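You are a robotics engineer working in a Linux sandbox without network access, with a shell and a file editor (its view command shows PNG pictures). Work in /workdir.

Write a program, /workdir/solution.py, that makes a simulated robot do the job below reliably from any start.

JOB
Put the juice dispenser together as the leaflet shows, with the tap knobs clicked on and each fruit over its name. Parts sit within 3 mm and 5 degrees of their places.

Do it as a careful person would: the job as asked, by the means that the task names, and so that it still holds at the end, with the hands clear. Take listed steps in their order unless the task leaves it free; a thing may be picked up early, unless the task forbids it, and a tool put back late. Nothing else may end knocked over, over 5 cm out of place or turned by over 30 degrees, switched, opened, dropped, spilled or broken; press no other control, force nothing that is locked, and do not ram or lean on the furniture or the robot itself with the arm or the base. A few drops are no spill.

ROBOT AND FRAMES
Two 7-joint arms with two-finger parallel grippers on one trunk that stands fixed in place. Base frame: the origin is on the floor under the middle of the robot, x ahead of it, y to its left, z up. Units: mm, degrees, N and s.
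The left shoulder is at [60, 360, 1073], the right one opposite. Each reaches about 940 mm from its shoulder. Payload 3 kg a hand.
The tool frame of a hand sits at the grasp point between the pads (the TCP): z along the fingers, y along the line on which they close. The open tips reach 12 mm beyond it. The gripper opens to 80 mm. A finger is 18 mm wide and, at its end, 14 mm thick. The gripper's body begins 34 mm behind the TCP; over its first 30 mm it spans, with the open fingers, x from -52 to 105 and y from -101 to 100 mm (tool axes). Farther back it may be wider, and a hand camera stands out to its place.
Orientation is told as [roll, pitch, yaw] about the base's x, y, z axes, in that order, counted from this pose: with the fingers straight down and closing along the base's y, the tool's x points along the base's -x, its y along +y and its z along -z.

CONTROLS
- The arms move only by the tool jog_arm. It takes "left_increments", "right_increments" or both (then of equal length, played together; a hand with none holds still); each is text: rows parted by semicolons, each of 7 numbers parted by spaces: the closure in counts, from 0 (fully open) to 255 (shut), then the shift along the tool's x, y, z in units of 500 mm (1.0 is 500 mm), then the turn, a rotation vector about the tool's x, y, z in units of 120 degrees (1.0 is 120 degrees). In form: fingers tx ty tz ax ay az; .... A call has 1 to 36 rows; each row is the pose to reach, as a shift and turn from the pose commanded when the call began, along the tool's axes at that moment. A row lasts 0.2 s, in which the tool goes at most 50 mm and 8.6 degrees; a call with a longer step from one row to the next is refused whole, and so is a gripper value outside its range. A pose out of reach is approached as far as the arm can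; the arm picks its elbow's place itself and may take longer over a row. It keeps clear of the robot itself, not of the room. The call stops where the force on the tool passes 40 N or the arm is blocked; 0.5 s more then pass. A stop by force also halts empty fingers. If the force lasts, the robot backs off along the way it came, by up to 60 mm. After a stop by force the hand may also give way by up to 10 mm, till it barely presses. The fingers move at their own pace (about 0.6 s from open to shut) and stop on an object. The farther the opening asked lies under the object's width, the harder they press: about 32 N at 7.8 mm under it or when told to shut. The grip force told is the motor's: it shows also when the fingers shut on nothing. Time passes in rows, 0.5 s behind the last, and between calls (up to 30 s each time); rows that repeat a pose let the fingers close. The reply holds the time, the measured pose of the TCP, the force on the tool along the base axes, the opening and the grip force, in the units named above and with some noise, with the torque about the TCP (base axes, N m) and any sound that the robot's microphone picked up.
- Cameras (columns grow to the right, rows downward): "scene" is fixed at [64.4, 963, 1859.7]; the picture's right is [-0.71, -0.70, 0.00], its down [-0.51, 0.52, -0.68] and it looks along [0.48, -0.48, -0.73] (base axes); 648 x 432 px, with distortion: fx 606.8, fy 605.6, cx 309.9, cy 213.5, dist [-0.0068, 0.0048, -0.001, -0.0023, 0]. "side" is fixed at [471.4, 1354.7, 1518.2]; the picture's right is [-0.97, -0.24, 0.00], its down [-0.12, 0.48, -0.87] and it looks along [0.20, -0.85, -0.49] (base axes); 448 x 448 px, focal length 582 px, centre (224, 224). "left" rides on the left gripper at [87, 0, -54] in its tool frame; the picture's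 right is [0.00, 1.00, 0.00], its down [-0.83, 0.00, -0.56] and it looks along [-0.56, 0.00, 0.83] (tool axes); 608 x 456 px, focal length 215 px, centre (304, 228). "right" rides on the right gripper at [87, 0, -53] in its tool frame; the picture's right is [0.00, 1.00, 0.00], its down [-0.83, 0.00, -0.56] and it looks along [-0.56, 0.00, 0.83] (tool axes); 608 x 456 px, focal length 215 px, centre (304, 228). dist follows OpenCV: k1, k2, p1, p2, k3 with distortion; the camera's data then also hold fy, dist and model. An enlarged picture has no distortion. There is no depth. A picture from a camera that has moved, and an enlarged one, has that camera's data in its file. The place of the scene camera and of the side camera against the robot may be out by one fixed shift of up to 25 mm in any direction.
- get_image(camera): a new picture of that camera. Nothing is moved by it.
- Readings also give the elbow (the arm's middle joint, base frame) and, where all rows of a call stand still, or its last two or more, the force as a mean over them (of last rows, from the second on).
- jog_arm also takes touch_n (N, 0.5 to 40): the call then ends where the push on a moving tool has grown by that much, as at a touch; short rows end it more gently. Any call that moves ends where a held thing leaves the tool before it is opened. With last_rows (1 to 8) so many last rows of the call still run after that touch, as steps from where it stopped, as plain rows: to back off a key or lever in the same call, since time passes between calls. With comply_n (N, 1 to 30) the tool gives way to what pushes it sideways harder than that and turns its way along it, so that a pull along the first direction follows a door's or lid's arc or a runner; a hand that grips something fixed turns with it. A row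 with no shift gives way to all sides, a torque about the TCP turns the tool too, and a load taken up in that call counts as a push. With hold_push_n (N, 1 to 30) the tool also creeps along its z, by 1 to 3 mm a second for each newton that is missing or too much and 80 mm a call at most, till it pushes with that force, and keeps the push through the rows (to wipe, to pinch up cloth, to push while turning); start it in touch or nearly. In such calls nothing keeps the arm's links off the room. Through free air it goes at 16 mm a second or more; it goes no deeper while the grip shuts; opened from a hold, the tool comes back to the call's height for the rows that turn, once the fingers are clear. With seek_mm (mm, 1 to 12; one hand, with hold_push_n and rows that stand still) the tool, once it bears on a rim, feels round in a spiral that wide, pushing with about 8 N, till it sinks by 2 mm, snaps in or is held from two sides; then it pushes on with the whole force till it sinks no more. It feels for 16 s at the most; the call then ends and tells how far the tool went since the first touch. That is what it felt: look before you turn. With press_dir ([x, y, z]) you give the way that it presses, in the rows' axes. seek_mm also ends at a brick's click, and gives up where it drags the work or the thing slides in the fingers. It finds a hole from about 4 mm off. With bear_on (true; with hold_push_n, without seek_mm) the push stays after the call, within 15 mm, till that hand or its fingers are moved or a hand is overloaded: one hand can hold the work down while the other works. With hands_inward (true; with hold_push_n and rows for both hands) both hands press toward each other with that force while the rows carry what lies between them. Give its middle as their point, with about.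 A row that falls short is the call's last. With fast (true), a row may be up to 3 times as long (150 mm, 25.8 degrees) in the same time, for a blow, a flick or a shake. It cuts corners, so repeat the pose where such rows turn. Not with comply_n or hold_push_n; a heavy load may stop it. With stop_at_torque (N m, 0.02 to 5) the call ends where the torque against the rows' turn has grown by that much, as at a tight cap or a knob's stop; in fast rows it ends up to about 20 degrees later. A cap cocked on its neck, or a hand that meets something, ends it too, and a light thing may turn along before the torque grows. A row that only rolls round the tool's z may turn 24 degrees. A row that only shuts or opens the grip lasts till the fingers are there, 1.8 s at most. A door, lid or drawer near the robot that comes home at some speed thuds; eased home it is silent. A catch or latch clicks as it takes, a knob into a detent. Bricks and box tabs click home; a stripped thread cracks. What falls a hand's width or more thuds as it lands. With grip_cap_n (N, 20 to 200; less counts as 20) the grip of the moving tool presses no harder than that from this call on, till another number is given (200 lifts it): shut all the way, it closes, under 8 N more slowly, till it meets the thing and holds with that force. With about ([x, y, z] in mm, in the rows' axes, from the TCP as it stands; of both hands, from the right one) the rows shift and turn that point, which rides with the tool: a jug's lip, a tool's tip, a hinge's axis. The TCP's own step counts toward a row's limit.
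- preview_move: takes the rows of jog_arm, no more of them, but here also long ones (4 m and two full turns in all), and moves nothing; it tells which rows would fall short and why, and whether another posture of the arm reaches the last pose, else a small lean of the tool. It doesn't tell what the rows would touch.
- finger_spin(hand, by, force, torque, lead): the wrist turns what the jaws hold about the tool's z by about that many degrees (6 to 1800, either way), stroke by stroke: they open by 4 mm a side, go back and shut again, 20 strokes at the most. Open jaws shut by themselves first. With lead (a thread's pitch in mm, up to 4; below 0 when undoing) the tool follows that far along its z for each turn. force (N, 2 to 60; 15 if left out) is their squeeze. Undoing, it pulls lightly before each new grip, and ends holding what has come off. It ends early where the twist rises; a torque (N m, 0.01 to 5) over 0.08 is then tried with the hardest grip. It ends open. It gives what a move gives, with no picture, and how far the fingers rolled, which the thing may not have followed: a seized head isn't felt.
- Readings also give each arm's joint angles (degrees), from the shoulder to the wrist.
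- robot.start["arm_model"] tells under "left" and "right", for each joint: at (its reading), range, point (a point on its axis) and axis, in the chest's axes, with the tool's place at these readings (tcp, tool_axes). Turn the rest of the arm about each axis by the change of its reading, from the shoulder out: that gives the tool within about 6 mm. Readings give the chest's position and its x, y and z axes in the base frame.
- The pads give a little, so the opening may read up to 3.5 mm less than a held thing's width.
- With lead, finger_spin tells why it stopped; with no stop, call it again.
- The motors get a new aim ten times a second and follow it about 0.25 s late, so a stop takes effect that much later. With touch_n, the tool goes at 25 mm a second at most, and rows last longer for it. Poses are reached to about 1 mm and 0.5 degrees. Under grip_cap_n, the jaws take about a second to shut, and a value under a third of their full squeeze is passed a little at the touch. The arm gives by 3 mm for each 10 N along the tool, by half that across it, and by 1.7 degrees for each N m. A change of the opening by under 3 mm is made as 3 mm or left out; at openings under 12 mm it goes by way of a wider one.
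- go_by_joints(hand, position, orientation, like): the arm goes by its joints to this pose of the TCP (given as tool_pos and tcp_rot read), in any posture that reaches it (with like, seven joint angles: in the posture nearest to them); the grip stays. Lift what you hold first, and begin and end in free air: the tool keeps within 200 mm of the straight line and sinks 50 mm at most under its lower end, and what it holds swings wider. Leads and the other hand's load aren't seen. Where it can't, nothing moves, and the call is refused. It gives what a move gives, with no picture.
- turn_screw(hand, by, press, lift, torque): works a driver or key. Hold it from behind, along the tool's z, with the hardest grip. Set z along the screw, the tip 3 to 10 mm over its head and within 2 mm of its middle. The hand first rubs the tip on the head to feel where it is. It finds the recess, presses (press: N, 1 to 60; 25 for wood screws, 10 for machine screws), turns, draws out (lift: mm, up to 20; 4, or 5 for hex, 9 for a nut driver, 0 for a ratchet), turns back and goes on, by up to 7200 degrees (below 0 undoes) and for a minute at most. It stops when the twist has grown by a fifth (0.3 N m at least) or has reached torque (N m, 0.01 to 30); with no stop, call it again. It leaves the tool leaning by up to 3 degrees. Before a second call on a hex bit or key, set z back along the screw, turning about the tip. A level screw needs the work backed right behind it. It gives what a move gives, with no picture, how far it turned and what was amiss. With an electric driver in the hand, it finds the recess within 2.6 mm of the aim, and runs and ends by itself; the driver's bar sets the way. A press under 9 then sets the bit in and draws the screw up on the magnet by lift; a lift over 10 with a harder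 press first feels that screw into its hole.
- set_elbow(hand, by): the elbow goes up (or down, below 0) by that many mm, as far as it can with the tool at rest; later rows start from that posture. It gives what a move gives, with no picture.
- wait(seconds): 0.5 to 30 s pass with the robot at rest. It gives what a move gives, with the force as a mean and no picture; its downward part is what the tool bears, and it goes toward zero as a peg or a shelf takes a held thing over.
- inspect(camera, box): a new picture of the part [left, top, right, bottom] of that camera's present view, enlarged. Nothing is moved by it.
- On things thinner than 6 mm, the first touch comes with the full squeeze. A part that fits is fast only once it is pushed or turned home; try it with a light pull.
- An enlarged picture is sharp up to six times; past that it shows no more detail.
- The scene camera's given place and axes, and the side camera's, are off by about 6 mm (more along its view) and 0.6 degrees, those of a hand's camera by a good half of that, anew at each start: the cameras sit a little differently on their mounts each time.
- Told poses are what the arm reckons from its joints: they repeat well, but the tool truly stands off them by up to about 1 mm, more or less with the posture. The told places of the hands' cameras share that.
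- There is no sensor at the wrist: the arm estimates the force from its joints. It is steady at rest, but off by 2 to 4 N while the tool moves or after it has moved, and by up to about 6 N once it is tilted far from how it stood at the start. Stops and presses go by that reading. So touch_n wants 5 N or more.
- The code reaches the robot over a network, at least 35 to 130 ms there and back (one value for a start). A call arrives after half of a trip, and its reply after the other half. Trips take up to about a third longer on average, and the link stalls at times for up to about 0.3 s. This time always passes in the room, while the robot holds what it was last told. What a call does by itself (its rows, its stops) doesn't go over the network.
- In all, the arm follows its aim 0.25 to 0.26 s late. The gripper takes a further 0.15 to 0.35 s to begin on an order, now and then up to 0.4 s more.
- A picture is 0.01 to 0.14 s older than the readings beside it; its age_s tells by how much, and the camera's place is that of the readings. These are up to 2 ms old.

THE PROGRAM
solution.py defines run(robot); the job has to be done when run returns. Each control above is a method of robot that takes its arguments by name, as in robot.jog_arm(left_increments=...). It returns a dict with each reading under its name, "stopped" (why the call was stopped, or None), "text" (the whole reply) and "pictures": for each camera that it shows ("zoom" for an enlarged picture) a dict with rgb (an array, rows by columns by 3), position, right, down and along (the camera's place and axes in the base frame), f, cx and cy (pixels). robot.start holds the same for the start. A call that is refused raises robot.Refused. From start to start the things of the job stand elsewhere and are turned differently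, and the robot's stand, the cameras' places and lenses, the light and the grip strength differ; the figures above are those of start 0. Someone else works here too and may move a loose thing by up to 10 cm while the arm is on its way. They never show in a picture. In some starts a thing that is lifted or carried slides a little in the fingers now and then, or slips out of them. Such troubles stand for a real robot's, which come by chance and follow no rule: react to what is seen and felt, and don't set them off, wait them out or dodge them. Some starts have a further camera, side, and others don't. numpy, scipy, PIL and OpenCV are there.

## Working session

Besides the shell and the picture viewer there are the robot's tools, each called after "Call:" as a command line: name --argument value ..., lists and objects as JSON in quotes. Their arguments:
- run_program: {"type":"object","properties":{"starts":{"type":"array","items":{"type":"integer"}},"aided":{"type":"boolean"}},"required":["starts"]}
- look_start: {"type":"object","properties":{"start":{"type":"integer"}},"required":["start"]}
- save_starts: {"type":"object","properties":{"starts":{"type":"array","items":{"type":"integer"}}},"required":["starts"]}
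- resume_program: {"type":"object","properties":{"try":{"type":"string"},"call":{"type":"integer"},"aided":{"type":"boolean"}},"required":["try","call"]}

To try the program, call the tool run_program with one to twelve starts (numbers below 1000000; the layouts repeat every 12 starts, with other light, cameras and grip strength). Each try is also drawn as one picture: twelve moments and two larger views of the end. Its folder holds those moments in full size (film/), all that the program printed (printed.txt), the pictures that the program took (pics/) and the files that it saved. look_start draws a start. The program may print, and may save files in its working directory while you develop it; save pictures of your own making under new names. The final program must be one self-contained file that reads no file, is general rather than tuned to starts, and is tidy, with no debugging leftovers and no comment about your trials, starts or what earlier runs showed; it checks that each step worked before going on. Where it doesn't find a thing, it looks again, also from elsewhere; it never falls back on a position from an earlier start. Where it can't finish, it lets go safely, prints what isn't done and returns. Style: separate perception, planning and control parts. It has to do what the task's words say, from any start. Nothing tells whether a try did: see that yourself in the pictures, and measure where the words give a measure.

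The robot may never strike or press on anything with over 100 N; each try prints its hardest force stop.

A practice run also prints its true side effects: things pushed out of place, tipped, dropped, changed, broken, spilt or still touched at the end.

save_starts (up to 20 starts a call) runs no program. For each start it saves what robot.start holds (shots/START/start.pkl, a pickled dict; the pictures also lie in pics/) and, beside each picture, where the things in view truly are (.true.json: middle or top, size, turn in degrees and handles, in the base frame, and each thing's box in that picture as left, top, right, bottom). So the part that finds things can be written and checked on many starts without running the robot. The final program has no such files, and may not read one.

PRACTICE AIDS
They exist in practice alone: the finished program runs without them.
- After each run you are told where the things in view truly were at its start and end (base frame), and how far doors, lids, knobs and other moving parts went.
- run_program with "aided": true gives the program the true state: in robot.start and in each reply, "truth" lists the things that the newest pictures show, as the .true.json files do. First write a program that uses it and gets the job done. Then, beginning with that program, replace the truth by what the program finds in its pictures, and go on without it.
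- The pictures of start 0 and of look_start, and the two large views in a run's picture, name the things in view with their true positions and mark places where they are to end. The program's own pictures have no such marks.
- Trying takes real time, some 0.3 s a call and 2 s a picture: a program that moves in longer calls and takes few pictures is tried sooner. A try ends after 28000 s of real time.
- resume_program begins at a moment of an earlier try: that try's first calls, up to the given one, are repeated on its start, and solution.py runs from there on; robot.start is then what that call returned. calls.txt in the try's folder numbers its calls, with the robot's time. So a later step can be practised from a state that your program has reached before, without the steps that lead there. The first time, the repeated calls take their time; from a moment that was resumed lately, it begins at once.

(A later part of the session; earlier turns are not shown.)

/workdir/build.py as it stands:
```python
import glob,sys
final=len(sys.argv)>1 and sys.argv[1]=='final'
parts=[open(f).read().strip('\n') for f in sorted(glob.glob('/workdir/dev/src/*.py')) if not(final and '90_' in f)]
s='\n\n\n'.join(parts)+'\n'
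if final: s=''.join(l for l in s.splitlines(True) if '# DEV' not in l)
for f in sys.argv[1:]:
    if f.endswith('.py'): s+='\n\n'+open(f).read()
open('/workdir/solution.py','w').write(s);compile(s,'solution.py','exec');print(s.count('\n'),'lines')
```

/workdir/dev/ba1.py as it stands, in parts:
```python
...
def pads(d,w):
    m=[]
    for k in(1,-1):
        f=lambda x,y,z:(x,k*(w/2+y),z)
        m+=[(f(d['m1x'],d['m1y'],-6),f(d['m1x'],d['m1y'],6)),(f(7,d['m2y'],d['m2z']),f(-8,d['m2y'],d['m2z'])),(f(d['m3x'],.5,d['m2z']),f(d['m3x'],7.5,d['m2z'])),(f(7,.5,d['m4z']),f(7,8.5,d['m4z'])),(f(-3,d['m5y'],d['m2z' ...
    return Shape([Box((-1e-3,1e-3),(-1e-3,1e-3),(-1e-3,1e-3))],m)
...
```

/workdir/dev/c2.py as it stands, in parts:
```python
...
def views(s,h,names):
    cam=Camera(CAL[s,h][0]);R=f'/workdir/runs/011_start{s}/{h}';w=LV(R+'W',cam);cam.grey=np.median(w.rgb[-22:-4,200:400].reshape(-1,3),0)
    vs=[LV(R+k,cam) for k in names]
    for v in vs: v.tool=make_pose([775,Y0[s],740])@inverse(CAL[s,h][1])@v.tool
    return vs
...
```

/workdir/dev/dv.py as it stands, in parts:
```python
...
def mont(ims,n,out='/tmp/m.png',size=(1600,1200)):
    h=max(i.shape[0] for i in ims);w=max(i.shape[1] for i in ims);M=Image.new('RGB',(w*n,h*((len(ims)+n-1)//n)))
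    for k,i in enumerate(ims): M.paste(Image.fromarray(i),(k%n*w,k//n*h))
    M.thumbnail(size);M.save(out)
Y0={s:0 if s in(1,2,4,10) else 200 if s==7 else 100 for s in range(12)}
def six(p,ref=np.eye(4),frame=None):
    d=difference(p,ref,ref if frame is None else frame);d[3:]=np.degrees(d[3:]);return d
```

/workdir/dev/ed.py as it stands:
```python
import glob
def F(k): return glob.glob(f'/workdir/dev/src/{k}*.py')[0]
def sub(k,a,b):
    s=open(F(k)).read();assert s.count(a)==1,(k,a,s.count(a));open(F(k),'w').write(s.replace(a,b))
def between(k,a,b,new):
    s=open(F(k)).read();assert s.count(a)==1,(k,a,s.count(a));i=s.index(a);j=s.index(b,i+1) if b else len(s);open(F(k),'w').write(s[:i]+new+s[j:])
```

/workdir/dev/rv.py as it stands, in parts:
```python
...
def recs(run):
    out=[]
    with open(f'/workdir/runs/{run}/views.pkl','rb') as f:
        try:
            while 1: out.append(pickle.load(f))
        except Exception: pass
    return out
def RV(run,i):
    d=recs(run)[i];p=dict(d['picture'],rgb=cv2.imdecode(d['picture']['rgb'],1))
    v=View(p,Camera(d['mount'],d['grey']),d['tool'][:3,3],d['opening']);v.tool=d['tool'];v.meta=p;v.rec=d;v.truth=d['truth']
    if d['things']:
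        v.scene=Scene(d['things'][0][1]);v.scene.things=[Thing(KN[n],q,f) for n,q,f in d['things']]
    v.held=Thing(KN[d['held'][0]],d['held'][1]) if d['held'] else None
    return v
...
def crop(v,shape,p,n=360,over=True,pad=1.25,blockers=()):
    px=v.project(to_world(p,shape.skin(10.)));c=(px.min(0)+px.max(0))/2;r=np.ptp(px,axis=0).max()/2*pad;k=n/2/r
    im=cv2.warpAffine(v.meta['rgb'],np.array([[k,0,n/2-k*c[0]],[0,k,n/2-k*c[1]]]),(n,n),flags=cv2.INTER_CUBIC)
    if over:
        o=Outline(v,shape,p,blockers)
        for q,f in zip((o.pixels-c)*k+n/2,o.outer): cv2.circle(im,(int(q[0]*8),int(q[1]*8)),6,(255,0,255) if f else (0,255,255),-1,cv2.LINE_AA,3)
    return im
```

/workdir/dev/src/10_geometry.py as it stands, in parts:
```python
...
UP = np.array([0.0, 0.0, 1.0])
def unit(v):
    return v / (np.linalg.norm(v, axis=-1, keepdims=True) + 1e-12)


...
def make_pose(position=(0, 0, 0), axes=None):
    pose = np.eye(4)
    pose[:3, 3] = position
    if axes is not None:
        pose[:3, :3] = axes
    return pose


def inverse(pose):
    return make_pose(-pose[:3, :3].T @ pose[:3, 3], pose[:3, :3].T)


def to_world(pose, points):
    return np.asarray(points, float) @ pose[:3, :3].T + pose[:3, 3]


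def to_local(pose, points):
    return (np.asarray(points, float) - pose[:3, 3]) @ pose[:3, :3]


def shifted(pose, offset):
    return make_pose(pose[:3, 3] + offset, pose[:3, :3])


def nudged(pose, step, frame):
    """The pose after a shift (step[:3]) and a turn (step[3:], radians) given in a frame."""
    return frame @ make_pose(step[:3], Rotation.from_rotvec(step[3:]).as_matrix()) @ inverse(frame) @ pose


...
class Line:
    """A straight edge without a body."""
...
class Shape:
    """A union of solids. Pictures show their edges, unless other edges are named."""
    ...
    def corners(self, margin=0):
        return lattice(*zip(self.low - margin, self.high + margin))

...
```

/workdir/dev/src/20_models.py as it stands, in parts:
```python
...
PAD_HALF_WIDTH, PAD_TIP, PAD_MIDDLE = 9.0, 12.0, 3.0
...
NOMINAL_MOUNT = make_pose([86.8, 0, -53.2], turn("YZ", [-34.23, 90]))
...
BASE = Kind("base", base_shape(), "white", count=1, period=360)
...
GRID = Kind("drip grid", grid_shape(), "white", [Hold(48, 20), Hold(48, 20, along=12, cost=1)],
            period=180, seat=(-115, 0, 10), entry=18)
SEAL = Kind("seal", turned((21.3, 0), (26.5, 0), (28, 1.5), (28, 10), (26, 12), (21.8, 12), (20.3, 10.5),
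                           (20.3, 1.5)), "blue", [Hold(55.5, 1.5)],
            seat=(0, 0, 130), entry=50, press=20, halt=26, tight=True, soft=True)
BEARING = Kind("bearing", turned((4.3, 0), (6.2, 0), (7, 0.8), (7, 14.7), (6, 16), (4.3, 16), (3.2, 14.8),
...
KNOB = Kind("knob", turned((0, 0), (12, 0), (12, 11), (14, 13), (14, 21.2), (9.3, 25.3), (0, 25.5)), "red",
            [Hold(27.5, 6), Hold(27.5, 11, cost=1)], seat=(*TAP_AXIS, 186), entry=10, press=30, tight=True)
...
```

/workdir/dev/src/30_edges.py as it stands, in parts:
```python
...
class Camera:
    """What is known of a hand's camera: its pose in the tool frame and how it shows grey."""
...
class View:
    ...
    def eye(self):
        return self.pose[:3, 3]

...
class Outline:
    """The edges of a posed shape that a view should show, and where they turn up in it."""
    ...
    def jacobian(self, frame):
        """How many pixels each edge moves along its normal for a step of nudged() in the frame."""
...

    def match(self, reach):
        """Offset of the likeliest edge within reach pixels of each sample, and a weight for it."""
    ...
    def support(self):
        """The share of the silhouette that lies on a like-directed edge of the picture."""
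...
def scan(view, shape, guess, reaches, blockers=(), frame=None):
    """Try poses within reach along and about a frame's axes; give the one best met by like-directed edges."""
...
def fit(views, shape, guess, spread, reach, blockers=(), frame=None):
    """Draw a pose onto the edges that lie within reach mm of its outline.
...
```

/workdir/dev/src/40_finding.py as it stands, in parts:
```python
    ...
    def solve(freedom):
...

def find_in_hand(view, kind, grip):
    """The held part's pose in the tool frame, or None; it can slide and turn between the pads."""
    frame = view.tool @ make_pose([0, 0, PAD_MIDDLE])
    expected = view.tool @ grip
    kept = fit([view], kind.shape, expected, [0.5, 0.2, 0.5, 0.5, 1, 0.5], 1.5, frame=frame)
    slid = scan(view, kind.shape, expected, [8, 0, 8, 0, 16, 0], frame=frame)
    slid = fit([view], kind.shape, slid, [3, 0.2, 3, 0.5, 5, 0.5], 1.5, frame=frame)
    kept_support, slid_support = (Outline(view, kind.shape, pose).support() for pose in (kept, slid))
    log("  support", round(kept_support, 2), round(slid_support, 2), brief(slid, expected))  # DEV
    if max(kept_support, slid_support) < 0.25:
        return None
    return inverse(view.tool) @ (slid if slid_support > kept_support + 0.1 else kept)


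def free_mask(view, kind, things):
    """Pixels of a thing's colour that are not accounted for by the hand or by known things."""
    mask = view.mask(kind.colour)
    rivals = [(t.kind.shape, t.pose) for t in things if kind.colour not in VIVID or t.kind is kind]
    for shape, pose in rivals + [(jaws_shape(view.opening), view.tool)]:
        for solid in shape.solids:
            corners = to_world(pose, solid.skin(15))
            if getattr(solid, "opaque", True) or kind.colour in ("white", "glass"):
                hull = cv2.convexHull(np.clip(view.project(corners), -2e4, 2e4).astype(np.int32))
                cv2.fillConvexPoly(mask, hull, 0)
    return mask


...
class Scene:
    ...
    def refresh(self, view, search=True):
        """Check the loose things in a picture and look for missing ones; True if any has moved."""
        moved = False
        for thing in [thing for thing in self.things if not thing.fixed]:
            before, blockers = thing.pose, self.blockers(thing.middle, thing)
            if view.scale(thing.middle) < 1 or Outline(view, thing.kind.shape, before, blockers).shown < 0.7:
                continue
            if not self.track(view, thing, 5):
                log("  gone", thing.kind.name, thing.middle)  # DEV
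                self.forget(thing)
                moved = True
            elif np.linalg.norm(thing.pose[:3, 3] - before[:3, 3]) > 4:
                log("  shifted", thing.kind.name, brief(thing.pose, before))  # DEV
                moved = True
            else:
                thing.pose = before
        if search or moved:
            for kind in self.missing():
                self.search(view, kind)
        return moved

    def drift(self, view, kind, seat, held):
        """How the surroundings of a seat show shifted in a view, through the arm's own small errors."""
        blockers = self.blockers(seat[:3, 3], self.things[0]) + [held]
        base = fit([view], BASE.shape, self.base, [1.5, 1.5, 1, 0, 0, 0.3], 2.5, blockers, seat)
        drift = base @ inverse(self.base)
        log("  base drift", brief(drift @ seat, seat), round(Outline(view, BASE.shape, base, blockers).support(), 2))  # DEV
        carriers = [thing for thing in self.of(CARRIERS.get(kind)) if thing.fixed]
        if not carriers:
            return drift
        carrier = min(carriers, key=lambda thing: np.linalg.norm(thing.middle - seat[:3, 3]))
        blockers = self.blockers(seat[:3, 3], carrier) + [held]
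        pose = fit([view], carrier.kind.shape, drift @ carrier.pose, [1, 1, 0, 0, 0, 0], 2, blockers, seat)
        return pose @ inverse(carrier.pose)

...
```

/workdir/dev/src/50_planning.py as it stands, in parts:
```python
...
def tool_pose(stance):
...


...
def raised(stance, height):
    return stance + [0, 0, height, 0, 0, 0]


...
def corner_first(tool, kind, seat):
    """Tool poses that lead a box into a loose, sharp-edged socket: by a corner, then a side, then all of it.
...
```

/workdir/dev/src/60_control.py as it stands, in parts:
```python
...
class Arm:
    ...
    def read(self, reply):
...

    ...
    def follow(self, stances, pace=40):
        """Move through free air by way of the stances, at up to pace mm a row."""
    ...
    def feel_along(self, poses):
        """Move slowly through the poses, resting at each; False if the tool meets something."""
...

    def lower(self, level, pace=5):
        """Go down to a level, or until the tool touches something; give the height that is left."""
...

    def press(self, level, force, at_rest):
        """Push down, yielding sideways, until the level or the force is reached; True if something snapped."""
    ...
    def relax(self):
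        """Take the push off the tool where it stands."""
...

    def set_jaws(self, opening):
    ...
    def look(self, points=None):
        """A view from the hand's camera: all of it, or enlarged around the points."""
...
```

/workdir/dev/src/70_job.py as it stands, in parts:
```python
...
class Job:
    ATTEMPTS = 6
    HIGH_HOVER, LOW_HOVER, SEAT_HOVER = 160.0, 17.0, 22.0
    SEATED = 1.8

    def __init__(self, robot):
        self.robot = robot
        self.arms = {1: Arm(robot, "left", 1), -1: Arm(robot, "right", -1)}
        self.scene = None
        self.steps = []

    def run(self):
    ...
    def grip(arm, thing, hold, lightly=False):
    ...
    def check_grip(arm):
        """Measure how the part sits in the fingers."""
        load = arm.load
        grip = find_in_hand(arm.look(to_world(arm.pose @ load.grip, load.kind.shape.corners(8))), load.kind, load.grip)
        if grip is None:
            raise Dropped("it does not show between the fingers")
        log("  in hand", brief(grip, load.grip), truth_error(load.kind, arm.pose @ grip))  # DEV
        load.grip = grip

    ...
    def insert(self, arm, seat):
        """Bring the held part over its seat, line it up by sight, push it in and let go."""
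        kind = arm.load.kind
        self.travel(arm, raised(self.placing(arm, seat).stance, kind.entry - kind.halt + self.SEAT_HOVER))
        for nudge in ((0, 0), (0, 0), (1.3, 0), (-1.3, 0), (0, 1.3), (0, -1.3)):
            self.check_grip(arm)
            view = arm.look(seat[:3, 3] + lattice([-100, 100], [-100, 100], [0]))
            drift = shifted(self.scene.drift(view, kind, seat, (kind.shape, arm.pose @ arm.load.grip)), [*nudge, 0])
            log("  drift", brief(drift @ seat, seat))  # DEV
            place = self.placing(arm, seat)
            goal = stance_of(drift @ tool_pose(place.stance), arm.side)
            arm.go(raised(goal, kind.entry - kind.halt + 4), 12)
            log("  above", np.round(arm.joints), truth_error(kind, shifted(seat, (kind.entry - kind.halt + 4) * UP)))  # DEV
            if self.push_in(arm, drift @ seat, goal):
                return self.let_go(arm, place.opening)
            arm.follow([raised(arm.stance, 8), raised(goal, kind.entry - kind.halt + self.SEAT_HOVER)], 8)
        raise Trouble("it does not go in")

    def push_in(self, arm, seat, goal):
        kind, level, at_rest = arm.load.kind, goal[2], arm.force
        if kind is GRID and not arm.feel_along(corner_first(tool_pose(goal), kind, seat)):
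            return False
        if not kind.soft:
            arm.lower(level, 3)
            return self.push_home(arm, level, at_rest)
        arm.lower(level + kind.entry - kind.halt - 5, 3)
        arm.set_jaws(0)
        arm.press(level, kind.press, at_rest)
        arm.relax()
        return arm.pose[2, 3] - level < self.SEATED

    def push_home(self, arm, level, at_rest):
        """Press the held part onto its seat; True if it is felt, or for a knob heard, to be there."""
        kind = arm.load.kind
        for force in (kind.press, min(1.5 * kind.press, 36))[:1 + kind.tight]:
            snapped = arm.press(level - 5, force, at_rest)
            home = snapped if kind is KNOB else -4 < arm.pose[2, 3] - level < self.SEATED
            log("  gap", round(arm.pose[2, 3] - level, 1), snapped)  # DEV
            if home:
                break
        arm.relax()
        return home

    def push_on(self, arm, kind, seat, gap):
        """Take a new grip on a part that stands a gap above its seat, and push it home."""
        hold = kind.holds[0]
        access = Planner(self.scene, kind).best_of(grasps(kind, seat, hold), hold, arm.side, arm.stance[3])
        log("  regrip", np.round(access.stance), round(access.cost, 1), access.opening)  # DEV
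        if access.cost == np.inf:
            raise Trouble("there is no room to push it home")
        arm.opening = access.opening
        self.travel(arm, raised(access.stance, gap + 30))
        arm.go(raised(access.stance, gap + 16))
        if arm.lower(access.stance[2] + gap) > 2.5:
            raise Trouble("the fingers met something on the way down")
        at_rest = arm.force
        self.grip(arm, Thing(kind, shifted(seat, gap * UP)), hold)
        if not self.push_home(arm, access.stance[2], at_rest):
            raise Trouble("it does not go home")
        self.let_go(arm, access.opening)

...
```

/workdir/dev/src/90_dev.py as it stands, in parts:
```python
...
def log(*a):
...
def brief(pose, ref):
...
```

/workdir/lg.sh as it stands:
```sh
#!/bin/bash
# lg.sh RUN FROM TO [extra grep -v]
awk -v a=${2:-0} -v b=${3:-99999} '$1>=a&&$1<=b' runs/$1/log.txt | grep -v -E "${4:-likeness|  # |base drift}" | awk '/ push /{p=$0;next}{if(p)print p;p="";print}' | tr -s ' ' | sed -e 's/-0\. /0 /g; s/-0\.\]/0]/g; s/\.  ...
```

View /tmp/m.png

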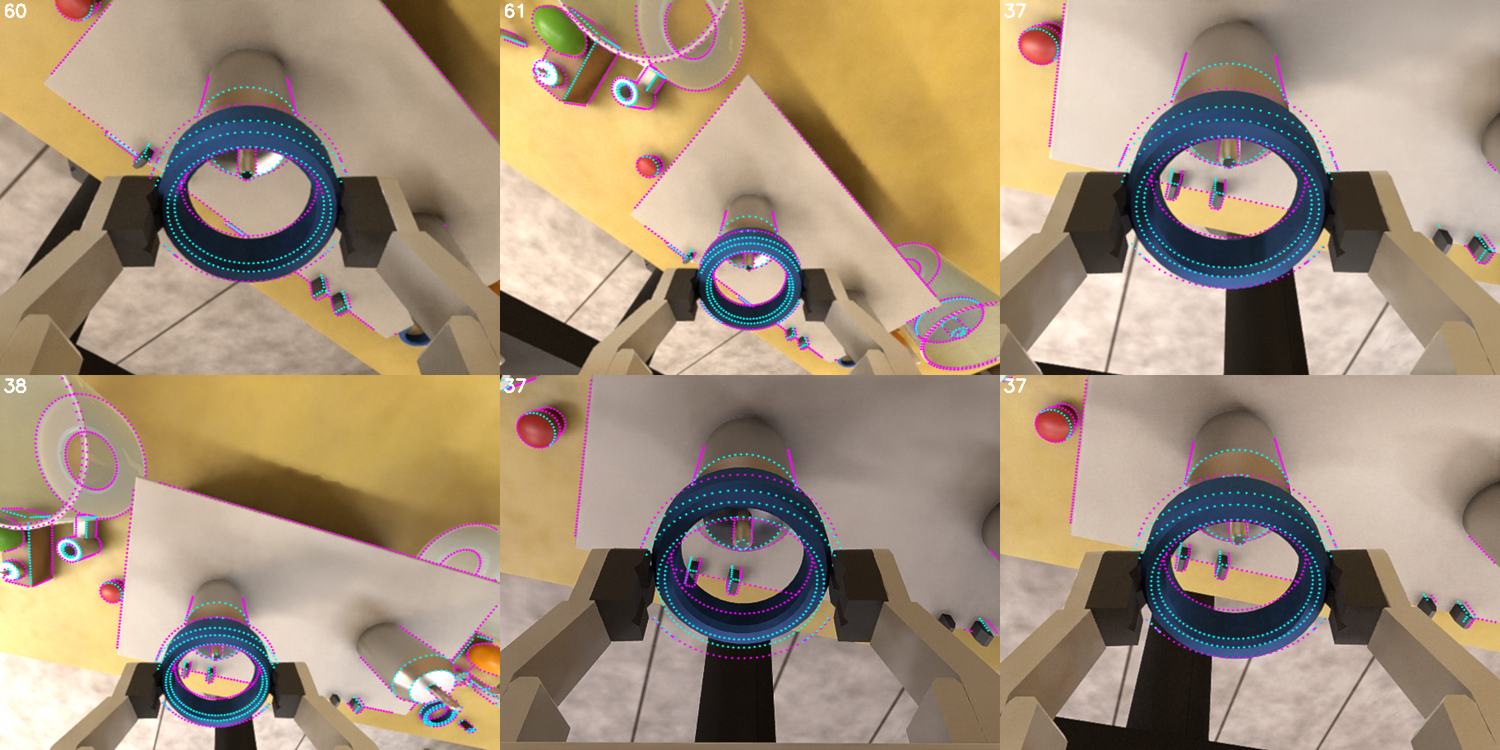

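```bash
cd /workdir && ./lg.sh 013_start0 55 290 "likeness|base drift|parked" | head -90
```

```text
 56 # 14
 56 survey [665 439 740] missing []
 56 ===== drip pan 1
 56 move 1 [597 275 761 182 -10] 180.0 4.1 3 16.5
 67 # 15
 71 # 16
 71 track d[2.2 0.9 0] r[0 0 -0.1] | truth [-1.1 -0.1 0.5] tilt 0 yaw -87.0
 77 grip 2.3 [14 32 -5 132 -1 6 13]
 82 # 17
 82 support 0.72 0.84 d[-0.7 -0.3 1.3] r[0 0.1 0.1]
 82 in hand d[0.4 -0.3 -1.4] r[0 0.1 -0.1] | truth [-0.5 0.2 -0.9] tilt 0 yaw -90.0
 82 # 18
 82 drift d[-0.1 -0.1 1.8] r[0 0 0]
 86 above [25 37 -5 116 -5 17 26] | truth [-1.7 -0.3 1.5] tilt 0 yaw -90.0
 89 push [646.5 144.4 767.6] [-3 1 10] 2.3
 89 gap -0.6 False
 93 # 19
 93 left d[-1.6 -0.9 1.8] r[-0.6 0.8 -0.2] [0.83 0.92] | truth [-0.7 -0.3 0.5] tilt 0 yaw -90.0
 93 ===== drip pan -1
 98 move -1 [610 -97 761 -199 -10] -180.0 2.1 1 70.0
 105 # 20
 109 # 21
 109 track d[2.3 -0.9 0] r[0 0 0] | truth [-1.5 1 0.5] tilt 0 yaw -108.0
 115 grip 55.4 [-100 -60 128 111 67 38 7]
 120 # 22
 120 support 0.65 0.74 d[-1.5 0.1 2.1] r[0.1 0 0.2]
 120 in hand d[-0.1 0.3 -1.5] r[-0.4 -0.9 0.5] | truth [-1.6 -0.4 -0.2] tilt 0 yaw -90.0
 120 # 23
 120 drift d[0.4 -0.7 -0.5] r[0 0 -0.3]
 124 above [-104 -66 129 91 58 46 5] | truth [-1.5 -1.3 -2.5] tilt 1 yaw -90.0
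 125 ! touch
 126 push [645.6 27 773.3] [-1 1 7] 55.4
 126 gap 7.2 False
 128 # 24
 128 support 0.69 0.69 d[-1.3 -0.2 0.7] r[-0.5 0.7 0.4]
 128 in hand d[1 -0.2 -0.8] r[0.4 0.7 -0.4] | truth [-0.4 -0.5 -1.1] tilt 1 yaw -90.0
 128 # 25
 128 drift d[0.2 -0.4 -0.4] r[0 0 -0.4]
 132 above [-104 -66 129 91 59 45 5] | truth [-0.5 -1.3 -1.5] tilt 0 yaw -90.0
 134 ! touch
 135 push [645.9 26.7 773.7] [0 0 8] 55.4
 135 gap 8.2 False
 138 # 26
 138 support 0.74 0.74 d[-0.4 -0.1 0] r[-0.1 0.4 0.1]
 138 in hand d[0.3 -0.1 -0.1] r[0.1 0.4 -0.1] | truth [-0.6 -0.6 -1.5] tilt 0 yaw -90.0
 138 # 27
 138 drift d[1.3 -0.9 -0.6] r[0 0 -0.1]
 141 above [-104 -66 129 91 60 44 4] | truth [0.5 -1.3 -2.5] tilt 0 yaw -90.0
 142 ! touch
 144 push [647.2 26.1 773.6] [2 -1 9] 55.4
 144 gap 8.4 False
 147 # 28
 147 support 0.66 0.66 d[0.1 0 0.1] r[0.1 0 0]
 147 in hand d[-0.1 0 -0.1] r[-0.1 0 0] | truth [0 -0.6 -2] tilt 0 yaw -90.0
 147 # 29
 147 drift d[-0.7 -0.6 -0.7] r[0 0 -0.1]
 151 above [-103 -66 129 91 60 44 5] | truth [-1.5 -1.3 -2.5] tilt 0 yaw -90.0
 152 ! touch
 153 push [646.2 27.3 773.7] [-2 1 9] 55.4
 153 gap 8.7 False
 156 # 30
 156 support 0.69 0.69 d[0 0 0] r[-0.1 0.1 0]
 156 in hand d[0 0 0] r[0.1 0.1 0] | truth [-1 0 -1.3] tilt 0 yaw -90.0
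 156 # 31
 156 drift d[-0.3 0.5 -0.4] r[0 0 -0.3]
 160 above [-103 -66 128 91 61 44 5] | truth [-0.5 -0.3 -2.5] tilt 0 yaw -90.0
 162 ! touch
 163 push [646.8 28.7 767.8] [4 0 7] 55.4
 163 gap 2.6 False
 166 # 32
 166 support 0.73 0.73 d[-0.5 0 0] r[-0.1 0.5 0]
 166 in hand d[0.5 0 -0.1] r[0.2 0.5 0] | truth [0.3 -0.3 -2] tilt 0 yaw -90.0
 166 # 33
 166 drift d[1.3 -1.8 0] r[0 0 0.2]
 170 above [-103 -66 128 92 61 44 4] | truth [1.5 -2.3 -1.5] tilt 1 yaw -90.0
 171 ! touch
 172 push [648.4 25.4 773.5] [-2 -1 10] 55.4
 172 gap 8.0 False
 175 TROUBLE it does not go in
 175 HELD 55.4 [647 26 793 -180 -11 0] | truth [-0.4 -0.9 -1.2] tilt 0 yaw -90.0
 184 ! touch
 195 # 34
 195 survey [614 -98 740] missing []
 195 ===== drip pan -1
 195 move -1 [613 -98 761 -198 -10] -180.0 2.1 1 70.0
 207 # 35
 211 # 36
 211 track d[1.8 -1.3 0] r[0 0 0.5] | truth [-1.6 0.7 0.5] tilt 0 yaw -108.0
 217 grip 55.4 [-99 -63 125 110 70 41 5]
 222 # 37
```

```bash
cd /workdir && grep -n -B12 -A8 "things have been moved" runs/013_start11/log.txt | tr -s ' ' | cut -c1-150
```

```text
55- 96 # 19
56- 96 left d[-0.7 -0.2 1.3] r[-0.2 0.7 0.3] [0.91 0.96] | truth [0.3 0.4 0.2] tilt 0 yaw -89.0
57- 96 ===== drip pan -1
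58- 101 parked 1 [ -3. -17. -8. 127. -4. 79. -8.]
59- 101 move -1 [ 623. -89. 762. -181. -10.] -180.0 2.5 1 70.0
60- 108 # 20
61- 108 likeness paddle [0.78 0.96] d[ 3.9 -2.5 0. ] r[-0. 0. -0.2]
62- 108 shifted paddle d[ 3.9 -2.5 0. ] r[-0. 0. -0.2]
63- 108 likeness bearing [0.91 1. ] d[ 2.7 -1.1 -0. ] r[ 0. 0. -0.]
64- 108 likeness drip pan [0.91 1. ] d[ 1.6 -0.8 0. ] r[-0. -0. -0.1]
65- 108 likeness knob [0.88 1. ] d[ 2.3 -0.9 -0. ] r[-0. -0. 0.]
66- 108 likeness drip grid [0.84 1. ] d[ 1.6 -1.2 -0. ] r[-0. -0. -0.2]
67: 108 TROUBLE things have been moved
68- 111 ===== drip pan -1
69- 111 move -1 [ 623. -89. 762. -181. -10.] -180.0 2.5 1 70.0
70- 115 # 21
71- 115 likeness paddle [0.8 0.94] d[-0. -0.2 0. ] r[-0. 0. 0.1]
72- 115 likeness bearing [0.91 1. ] d[ 2.8 -1.5 0. ] r[ 0. -0. -0.]
73- 115 likeness drip pan [0.93 1. ] d[ 1.7 -0.9 0. ] r[-0. -0. -0.1]
74- 115 likeness knob [0.88 1. ] d[ 2.5 -1.1 -0. ] r[-0. -0. 0.]
75- 115 likeness drip grid [0.85 1. ] d[ 1.7 -1.4 0. ] r[-0. -0. -0.3]
```

```bash
cd /workdir && python3 dev/rv.py 013_start0 21 22 23 18
```

```text
(no output)
```

View /tmp/m.png

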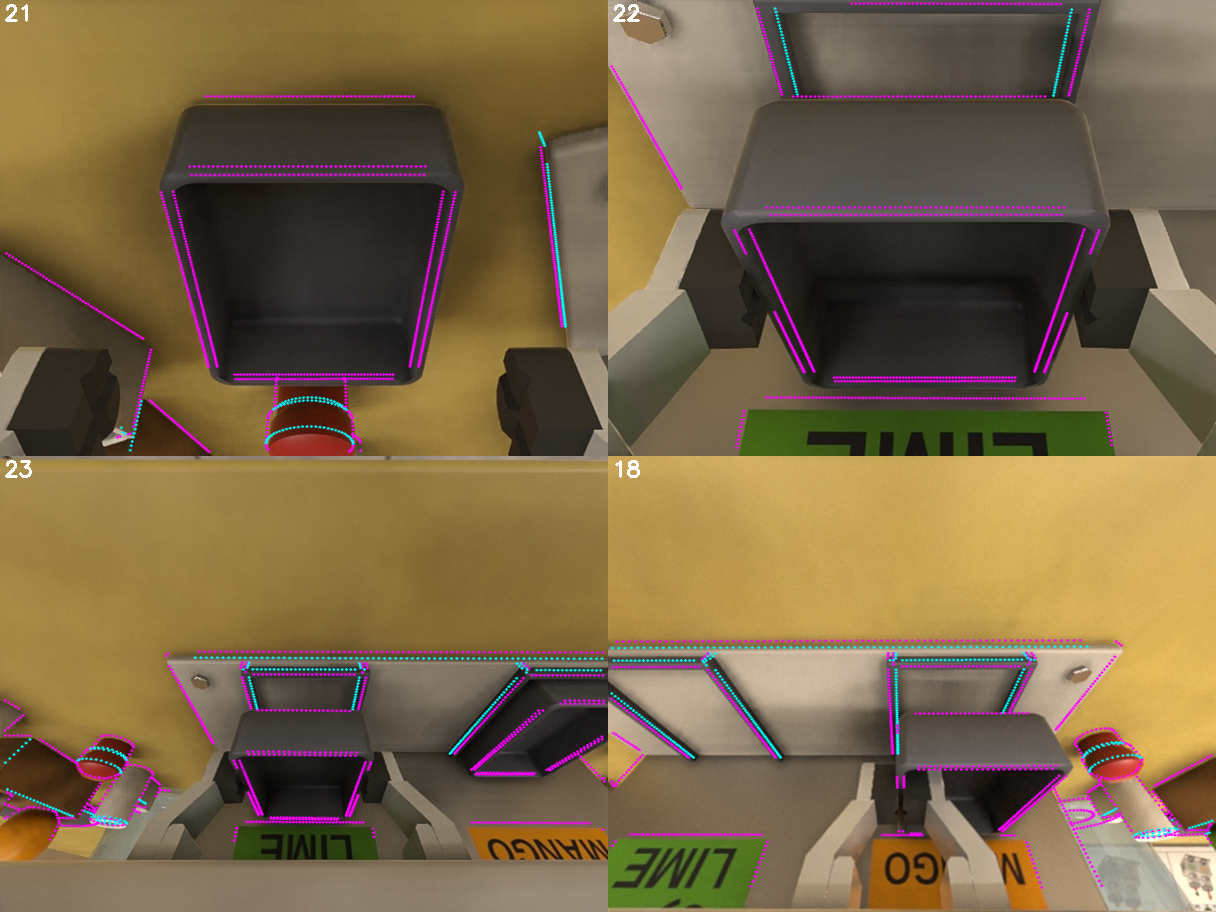

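```bash
cd /workdir && cat > dev/t4.py <<'EOF'
# joint refit of each camera's mount on all recorded views of the base (true base pose known)
exec(open('/workdir/dev/rv.py').read())
res=[]
for run in sys.argv[1:]:
    s=int(run.split('start')[1])%12;R=recs(run);groups={}
    ms=[]
    for i,d in enumerate(R[:70]):
        if i<11: continue
        groups.setdefault(tuple(np.round(d['mount'][:3,3],3)),[]).append(i)
    for key,idx in groups.items():
        side=1 if 13 in idx else -1
        cam=Camera(R[idx[0]]['mount'].copy());m0=cam.mount.copy();views=[]
        for i in idx:
            v=RV(run,i);v.camera=cam
            v.b=[(t.kind.shape,t.pose) for t in v.scene.things[1:]]+([(v.held.kind.shape,v.tool@v.held.pose)] if v.held else [])
            if len(Outline(v,BASE.shape,v.scene.base,v.b).points)>60: views.append(v)
        base=views[0].scene.base
        for i in ([1,4,5] if side==1 else [6,9,10]):
            v=RV(run,i);v.camera=cam;v.b=[];views+= [v,v]
        for reach in(3,2,1.5,1,1):
            A=np.diag([1/25]*3+[1/np.radians(2)**2]*3+[1,1,1,1e9,1e9,1e4]);b=np.zeros(12)
            for v in views:
                o=Outline(v,BASE.shape,base,v.b);sc=v.focal/np.median(to_local(v.pose,o.points)[:,2]);px=int(reach*sc)+2
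                off,w=o.match(px);w=w/(1+(3*off/px)**2)/sc**2/len(w)*300
                J=np.hstack([-o.jacobian(v.tool@make_pose(cam.mount[:3,3])),o.jacobian(base)]);A+=J.T@(w[:,None]*J);b+=J.T@(w*off)
            x=np.linalg.solve(A,b);cam.mount=nudged(cam.mount,x[:6],make_pose(cam.mount[:3,3]));base=nudged(base,x[6:],base)
        d=six(cam.mount,m0,make_pose(m0[:3,3]));res.append(np.r_[six(m0,NOMINAL_MOUNT,make_pose(m0[:3,3])),d])
        print(run,side,len(views),'pad-based',res[-1][:6],'change',d,'base',base[:3,3]-[775,Y0[s],740])
print(np.mean(res,0),np.std(res,0),sep='\n')
EOF
time python3 dev/t4.py 013_start{0,2,4,7,9,11} 012_start2
```

```text
013_start0 -1 41 pad-based [ 4.    2.9  -6.26 -0.08  0.14 -0.21] change [ 0.9  -0.35  1.55  0.04 -0.28 -0.04] base [-0.37 -0.48 -0.13]
013_start0 1 26 pad-based [-4.46  0.26  4.52  0.2  -0.04  0.24] change [ 0.59 -0.35  0.51 -0.04 -0.14 -0.1 ] base [-0.4  -0.79 -0.01]
013_start2 -1 22 pad-based [ 0.52  2.04 -1.07  0.17  0.21 -0.13] change [ 0.26  0.31  0.86  0.06 -0.1  -0.01] base [-0.2   0.14 -0.2 ]
013_start2 1 26 pad-based [-0.67 -1.43  3.71  0.07  0.1   0.78] change [ 0.56 -0.25  0.2  -0.06 -0.11  0.01] base [-0.31  0.02  0.21]
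013_start4 -1 25 pad-based [-0.56  1.73 -1.97  0.    0.24 -0.32] change [ 0.03  0.2   2.04 -0.03 -0.08  0.07] base [ 0.83 -0.3  -1.32]
013_start4 1 25 pad-based [ 1.32 -0.62 -0.24 -0.08 -0.02 -0.25] change [ 1.05 -0.02 -0.23 -0.06 -0.19  0.09] base [-0.28 -0.04  0.67]
013_start7 -1 12 pad-based [-7.05 -2.2   1.14  0.22 -0.32  0.2 ] change [ 0.74  0.07  0.92  0.02 -0.1  -0.02] base [-0.15  0.17 -1.07]
013_start7 1 37 pad-based [-1.    1.64  1.38 -0.23  0.07 -0.28] change [ 0.5  -0.22  0.52 -0.12 -0.11  0.08] base [-0.19 -0.52 -0.26]
013_start9 -1 21 pad-based [ 0.43 -0.22 -2.16  0.27  0.06  0.23] change [ 0.88  0.07  0.84  0.01 -0.24  0.03] base [-0.02  0.31 -0.01]
013_start9 1 27 pad-based [-1.12  3.07 -4.66  0.15 -0.33 -0.12] change [ 0.44 -0.36  1.8  -0.07 -0.13 -0.02] base [ 1.21  0.31 -1.6 ]
013_start11 -1 22 pad-based [-0.02  0.57 -3.35  0.26  0.01 -0.07] change [ 1.8  -0.54  0.28 -0.06 -0.34 -0.09] base [-1.08 -0.26  0.72]
013_start11 1 27 pad-based [-2.26 -1.11 -5.35  0.11 -0.01  0.44] change [ 0.25  0.26  0.88 -0.02 -0.07  0.06] base [ 0.12 -0.23 -0.51]
012_start2 -1 33 pad-based [ 0.53  1.94 -1.06  0.18  0.21 -0.22] change [ 0.34  0.06  1.11 -0.02 -0.11  0.08] base [ 0.04 -0.13 -0.58]
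012_start2 1 28 pad-based [-0.67 -1.41  3.7   0.07  0.1   0.8 ] change [ 0.44 -0.36  0.24 -0.07 -0.07  0.  ] base [-0.31 -0.2  -0.12]
[-0.79  0.51 -0.83  0.09  0.03  0.08  0.63 -0.11  0.82 -0.03 -0.15  0.01]
[2.51 1.66 3.31 0.14 0.17 0.36 0.42 0.26 0.62 0.05 0.08 0.06]
real	0m53.471s
user	0m51.339s
sys	0m0.500s
```

```bash
cd /workdir && cat > /tmp/e.py <<'EOF'
exec(open('/workdir/dev/ed.py').read())
between('20','        edges += [Line((8.8, side * 49.25, -6)','    return Shape([], edges)','''        edges += [Line((9.4, side * 49.25, -5.2), (9.4, side * 49.25, 9.8)),
                  Line((9.4, side * 48.15, -5.3), (-8.2, side * 48.15, -5.3)),
                  Line((-8.2, side * 40.5, -5.3), (-8.2, side * 48, -5.3))]
''')
s=open(F('10')).read()
s+='''

class Squashed:
    """The edges of a shape that is pressed together along one direction, to a share of its width."""

    def __init__(self, shape, direction, share):
        self.shape, self.middle = shape, shape.middle
        self.strain = np.eye(3) - (1 - share) * np.outer(direction, direction)

    def outline(self, eye, spacing):
        rows = self.shape.outline(np.linalg.solve(self.strain, eye), spacing)
        return np.c_[rows[:, :3] @ self.strain, rows[:, 3:6] @ self.strain, rows[:, 6]]
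'''
open(F('10'),'w').write(s)
EOF
python3 /tmp/e.py
cat >> dev/rv.py <<'EOF'
def fixm(v):
    m=v.camera.mount;v.camera.mount=nudged(m,np.r_[.63,0,.82,0,np.radians(-.15),0],make_pose(m[:3,3]));return v
EOF
cat > dev/t5.py <<'EOF'
exec(open('/workdir/dev/rv.py').read())
ims=[]
for run in sys.argv[1:]:
    i=next(i for i,d in enumerate(recs(run)) if d['held'] and d['held'][0]=='seal')
    v=fixm(RV(run,i));g=shifted(v.held.pose,[1,0,0]);frame=v.tool@make_pose([0,0,3])
    for bulge in(0,.25,.5,1):
        sh=Squashed(SEAL.shape,g[1,:3],v.opening/55.5);k=1-v.opening/55.5
        e=unit(np.cross(g[1,:3],UP));sh.strain+=bulge*k*np.outer(e,e)
        p=scan(v,sh,v.tool@g,[8,0,8,0,16,0],frame=frame);p=fit([v],sh,p,[3,.2,3,.5,5,.5],1.5,frame=frame)
        print(run,v.opening,bulge,six(p,v.tool@g,frame),round(Outline(v,sh,p).support(),2))
        if bulge==0:
            sh.skin=SEAL.shape.skin;ims.append(crop(v,sh,p,n=450))
mont(ims,3)
EOF
python3 dev/t5.py 013_start{0,2,4,7,9,11}
```

```text
013_start0 50 0 [-1.43  0.05  0.99 -0.05 -1.08 -0.03] 0.95
013_start0 50 0.25 [-1.92  0.05  1.09 -0.05  0.16 -0.03] 0.93
013_start0 50 0.5 [-2.33  0.06  1.17 -0.03  1.35 -0.02] 0.9
013_start0 50 1 [-3.02  0.08  1.25  0.04  3.63  0.  ] 0.8
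013_start2 50 0 [-1.42 -0.05  0.82 -0.27 -0.79 -0.22] 0.95
013_start2 50 0.25 [-1.91 -0.06  0.92 -0.31  0.49 -0.24] 0.95
013_start2 50 0.5 [-2.31 -0.06  1.01 -0.33  1.65 -0.24] 0.93
013_start2 50 1 [-2.94 -0.06  1.11 -0.33  3.76 -0.23] 0.8
013_start4 49 0 [ 0.63 -0.   -0.64 -0.14  0.53 -0.07] 0.92
013_start4 49 0.25 [ 0.25 -0.   -0.56 -0.15  2.03 -0.09] 0.78
013_start4 49 0.5 [-0.13 -0.   -0.48 -0.15  3.38 -0.1 ] 0.73
013_start4 49 1 [-0.74  0.01 -0.38 -0.16  5.92 -0.08] 0.65
013_start7 50 0 [-1.97 -0.01  1.36 -0.09 -1.02 -0.08] 0.95
013_start7 50 0.25 [-2.45 -0.01  1.5  -0.05  0.3  -0.05] 0.95
013_start7 50 0.5 [-2.81 -0.01  1.58 -0.04  1.57 -0.03] 0.95
013_start7 50 1 [-3.39 -0.    1.69 -0.    3.86  0.01] 0.79
013_start9 50 0 [-1.72  0.03  5.65 -0.11 -0.72 -0.08] 0.96
013_start9 50 0.25 [-2.14  0.04  5.74 -0.05  0.76 -0.04] 0.92
013_start9 50 0.5 [-2.48  0.05  5.78 -0.01  2.24 -0.  ] 0.86
013_start9 50 1 [-2.93  0.04  5.75 -0.01  4.9   0.04] 0.71
013_start11 50 0 [-1.62  0.03  1.51 -0.09 -0.79 -0.01] 0.96
013_start11 50 0.25 [-1.92  0.02  1.61 -0.1   0.13 -0.01] 0.95
013_start11 50 0.5 [-2.15  0.02  1.67 -0.12  1.04 -0.02] 0.95
013_start11 50 1 [-2.51  0.01  1.74 -0.16  2.74 -0.03] 0.84
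```

View /tmp/m.png

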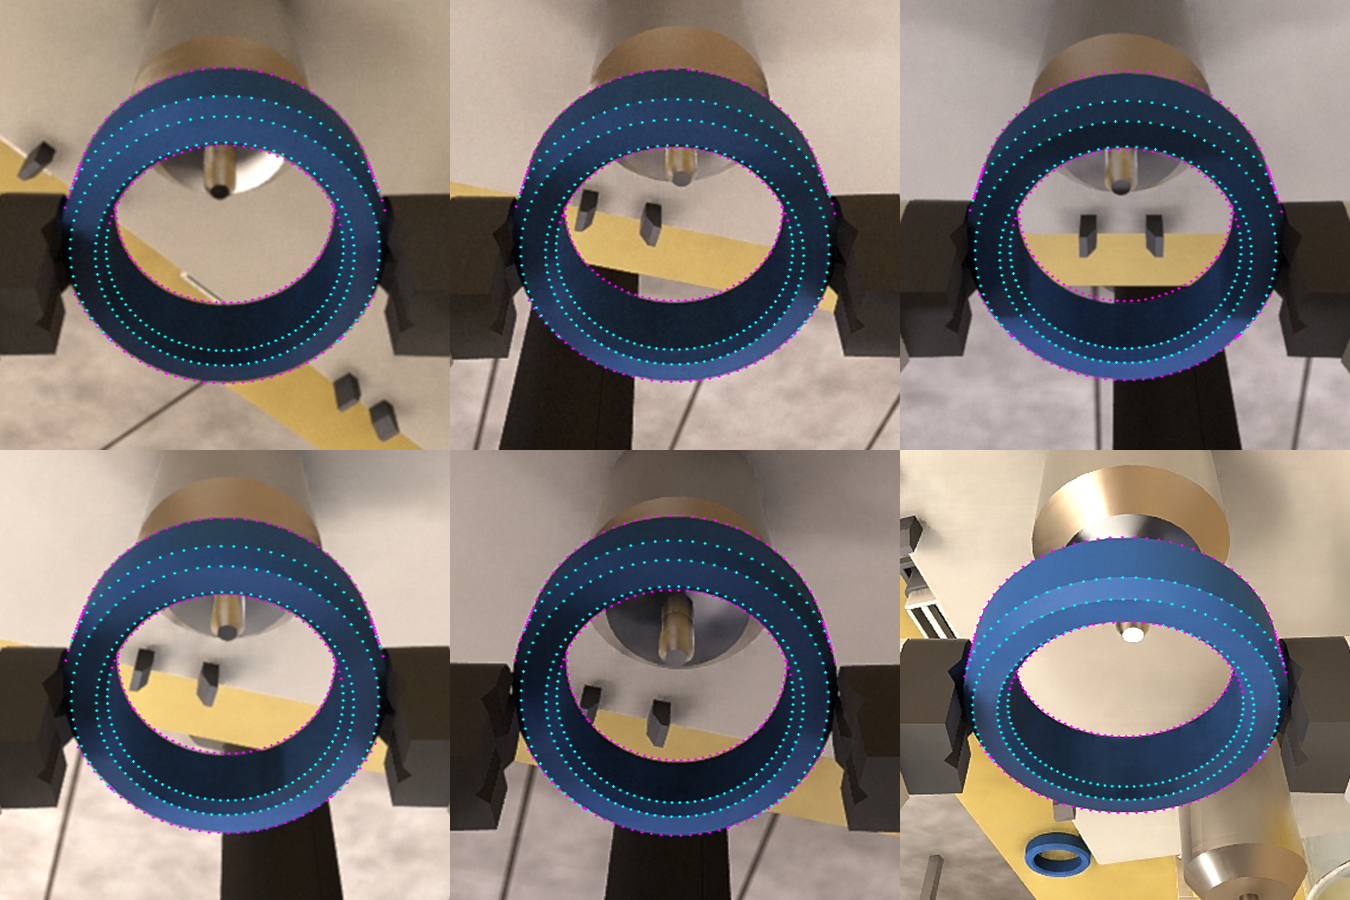

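```bash
cd /workdir && cat > /tmp/e.py <<'EOF'
exec(open('/workdir/dev/ed.py').read())
between('40','def find_in_hand(','def free_mask(','''def find_in_hand(view, load, width):
    """The held part's pose in the tool frame, or None; it can slide and turn between the pads."""
    shape, frame = load.kind.shape, view.tool @ make_pose([0, 0, PAD_MIDDLE])
    if load.kind.soft:
        shape = Squashed(shape, load.grip[1, :3], width / load.hold.width)
    best, best_support = None, 0.15
    for across, along, pivot in ((0, 0.5, 0), (0, 10, 20), (8, 10, 20)):
        pose = scan(view, shape, view.tool @ load.grip, [across, 0, along, 0, pivot, 0], frame=frame)
        pose = fit([view], shape, pose, [0.1 + across / 4, 0.1, 2, 0.2, 0.3 + pivot / 5, 0.2], 1.5, frame=frame)
        support = Outline(view, shape, pose).support()
        log("    hand", round(support, 2), brief(inverse(view.tool) @ pose, load.grip))  # DEV
        if support > best_support + 0.1:
            best, best_support = inverse(view.tool) @ pose, support
    return best


''')
sub('70','''        grip = find_in_hand(arm.look(to_world(arm.pose @ load.grip, load.kind.shape.corners(8))), load.kind, load.grip)''',
'''        grip = find_in_hand(arm.look(to_world(arm.pose @ load.grip, load.kind.shape.corners(8))), load, arm.width)''')
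sub('40','''            elif np.linalg.norm(thing.pose[:3, 3] - before[:3, 3]) > 4:
                log("  shifted", thing.kind.name, brief(thing.pose, before))  # DEV
                moved = True
            else:
                thing.pose = before
''','''            elif np.linalg.norm(thing.pose[:3, 3] - before[:3, 3]) < 4:
                thing.pose = before
''')
sub('40','[1.5, 1.5, 1, 0, 0, 0.3], 2.5','[1.5, 1.5, 0.05, 0, 0, 0.3], 2.5')
between('70','    def push_in(','    def push_on(','''    def push_in(self, arm, seat, goal):
        kind, level, at_rest = arm.load.kind, goal[2], arm.force
        if kind is GRID and not arm.feel_along(corner_first(tool_pose(goal), kind, seat)):
            return False
        if kind.soft:
            arm.lower(level + kind.entry - kind.halt - 5, 3)
            arm.set_jaws(0)
        else:
            arm.lower(level, 3)
        return self.push_home(arm, level, at_rest, beyond=0 if kind.halt else 5)

    def push_home(self, arm, level, at_rest, beyond=5):
        """Press the held part onto its seat; True if it is felt, or for a knob heard, to be there."""
        kind = arm.load.kind
        for force in (kind.press, min(1.5 * kind.press, 36))[:1 + kind.tight]:
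            snapped = arm.press(level - beyond, force, at_rest)
            home = snapped if kind is KNOB else -4 < arm.pose[2, 3] - level < self.SEATED
            log("  gap", round(arm.pose[2, 3] - level, 1), snapped)  # DEV
            if home:
                break
        arm.relax()
        return home

''')
sub('70','SEATED = 1.8','SEATED = 2.2')
sub('20','entry=50, press=20, halt=26','entry=50, press=26, halt=26')
sub('70','''            arm.follow([raised(arm.stance, 8), raised(goal''','''            if kind.soft:  # DEV
                raise SystemExit  # DEV
            arm.follow([raised(arm.stance, 8), raised(goal''') if 0 else None
EOF
python3 /tmp/e.py && python3 build.py
```

```text
1685 lines
```

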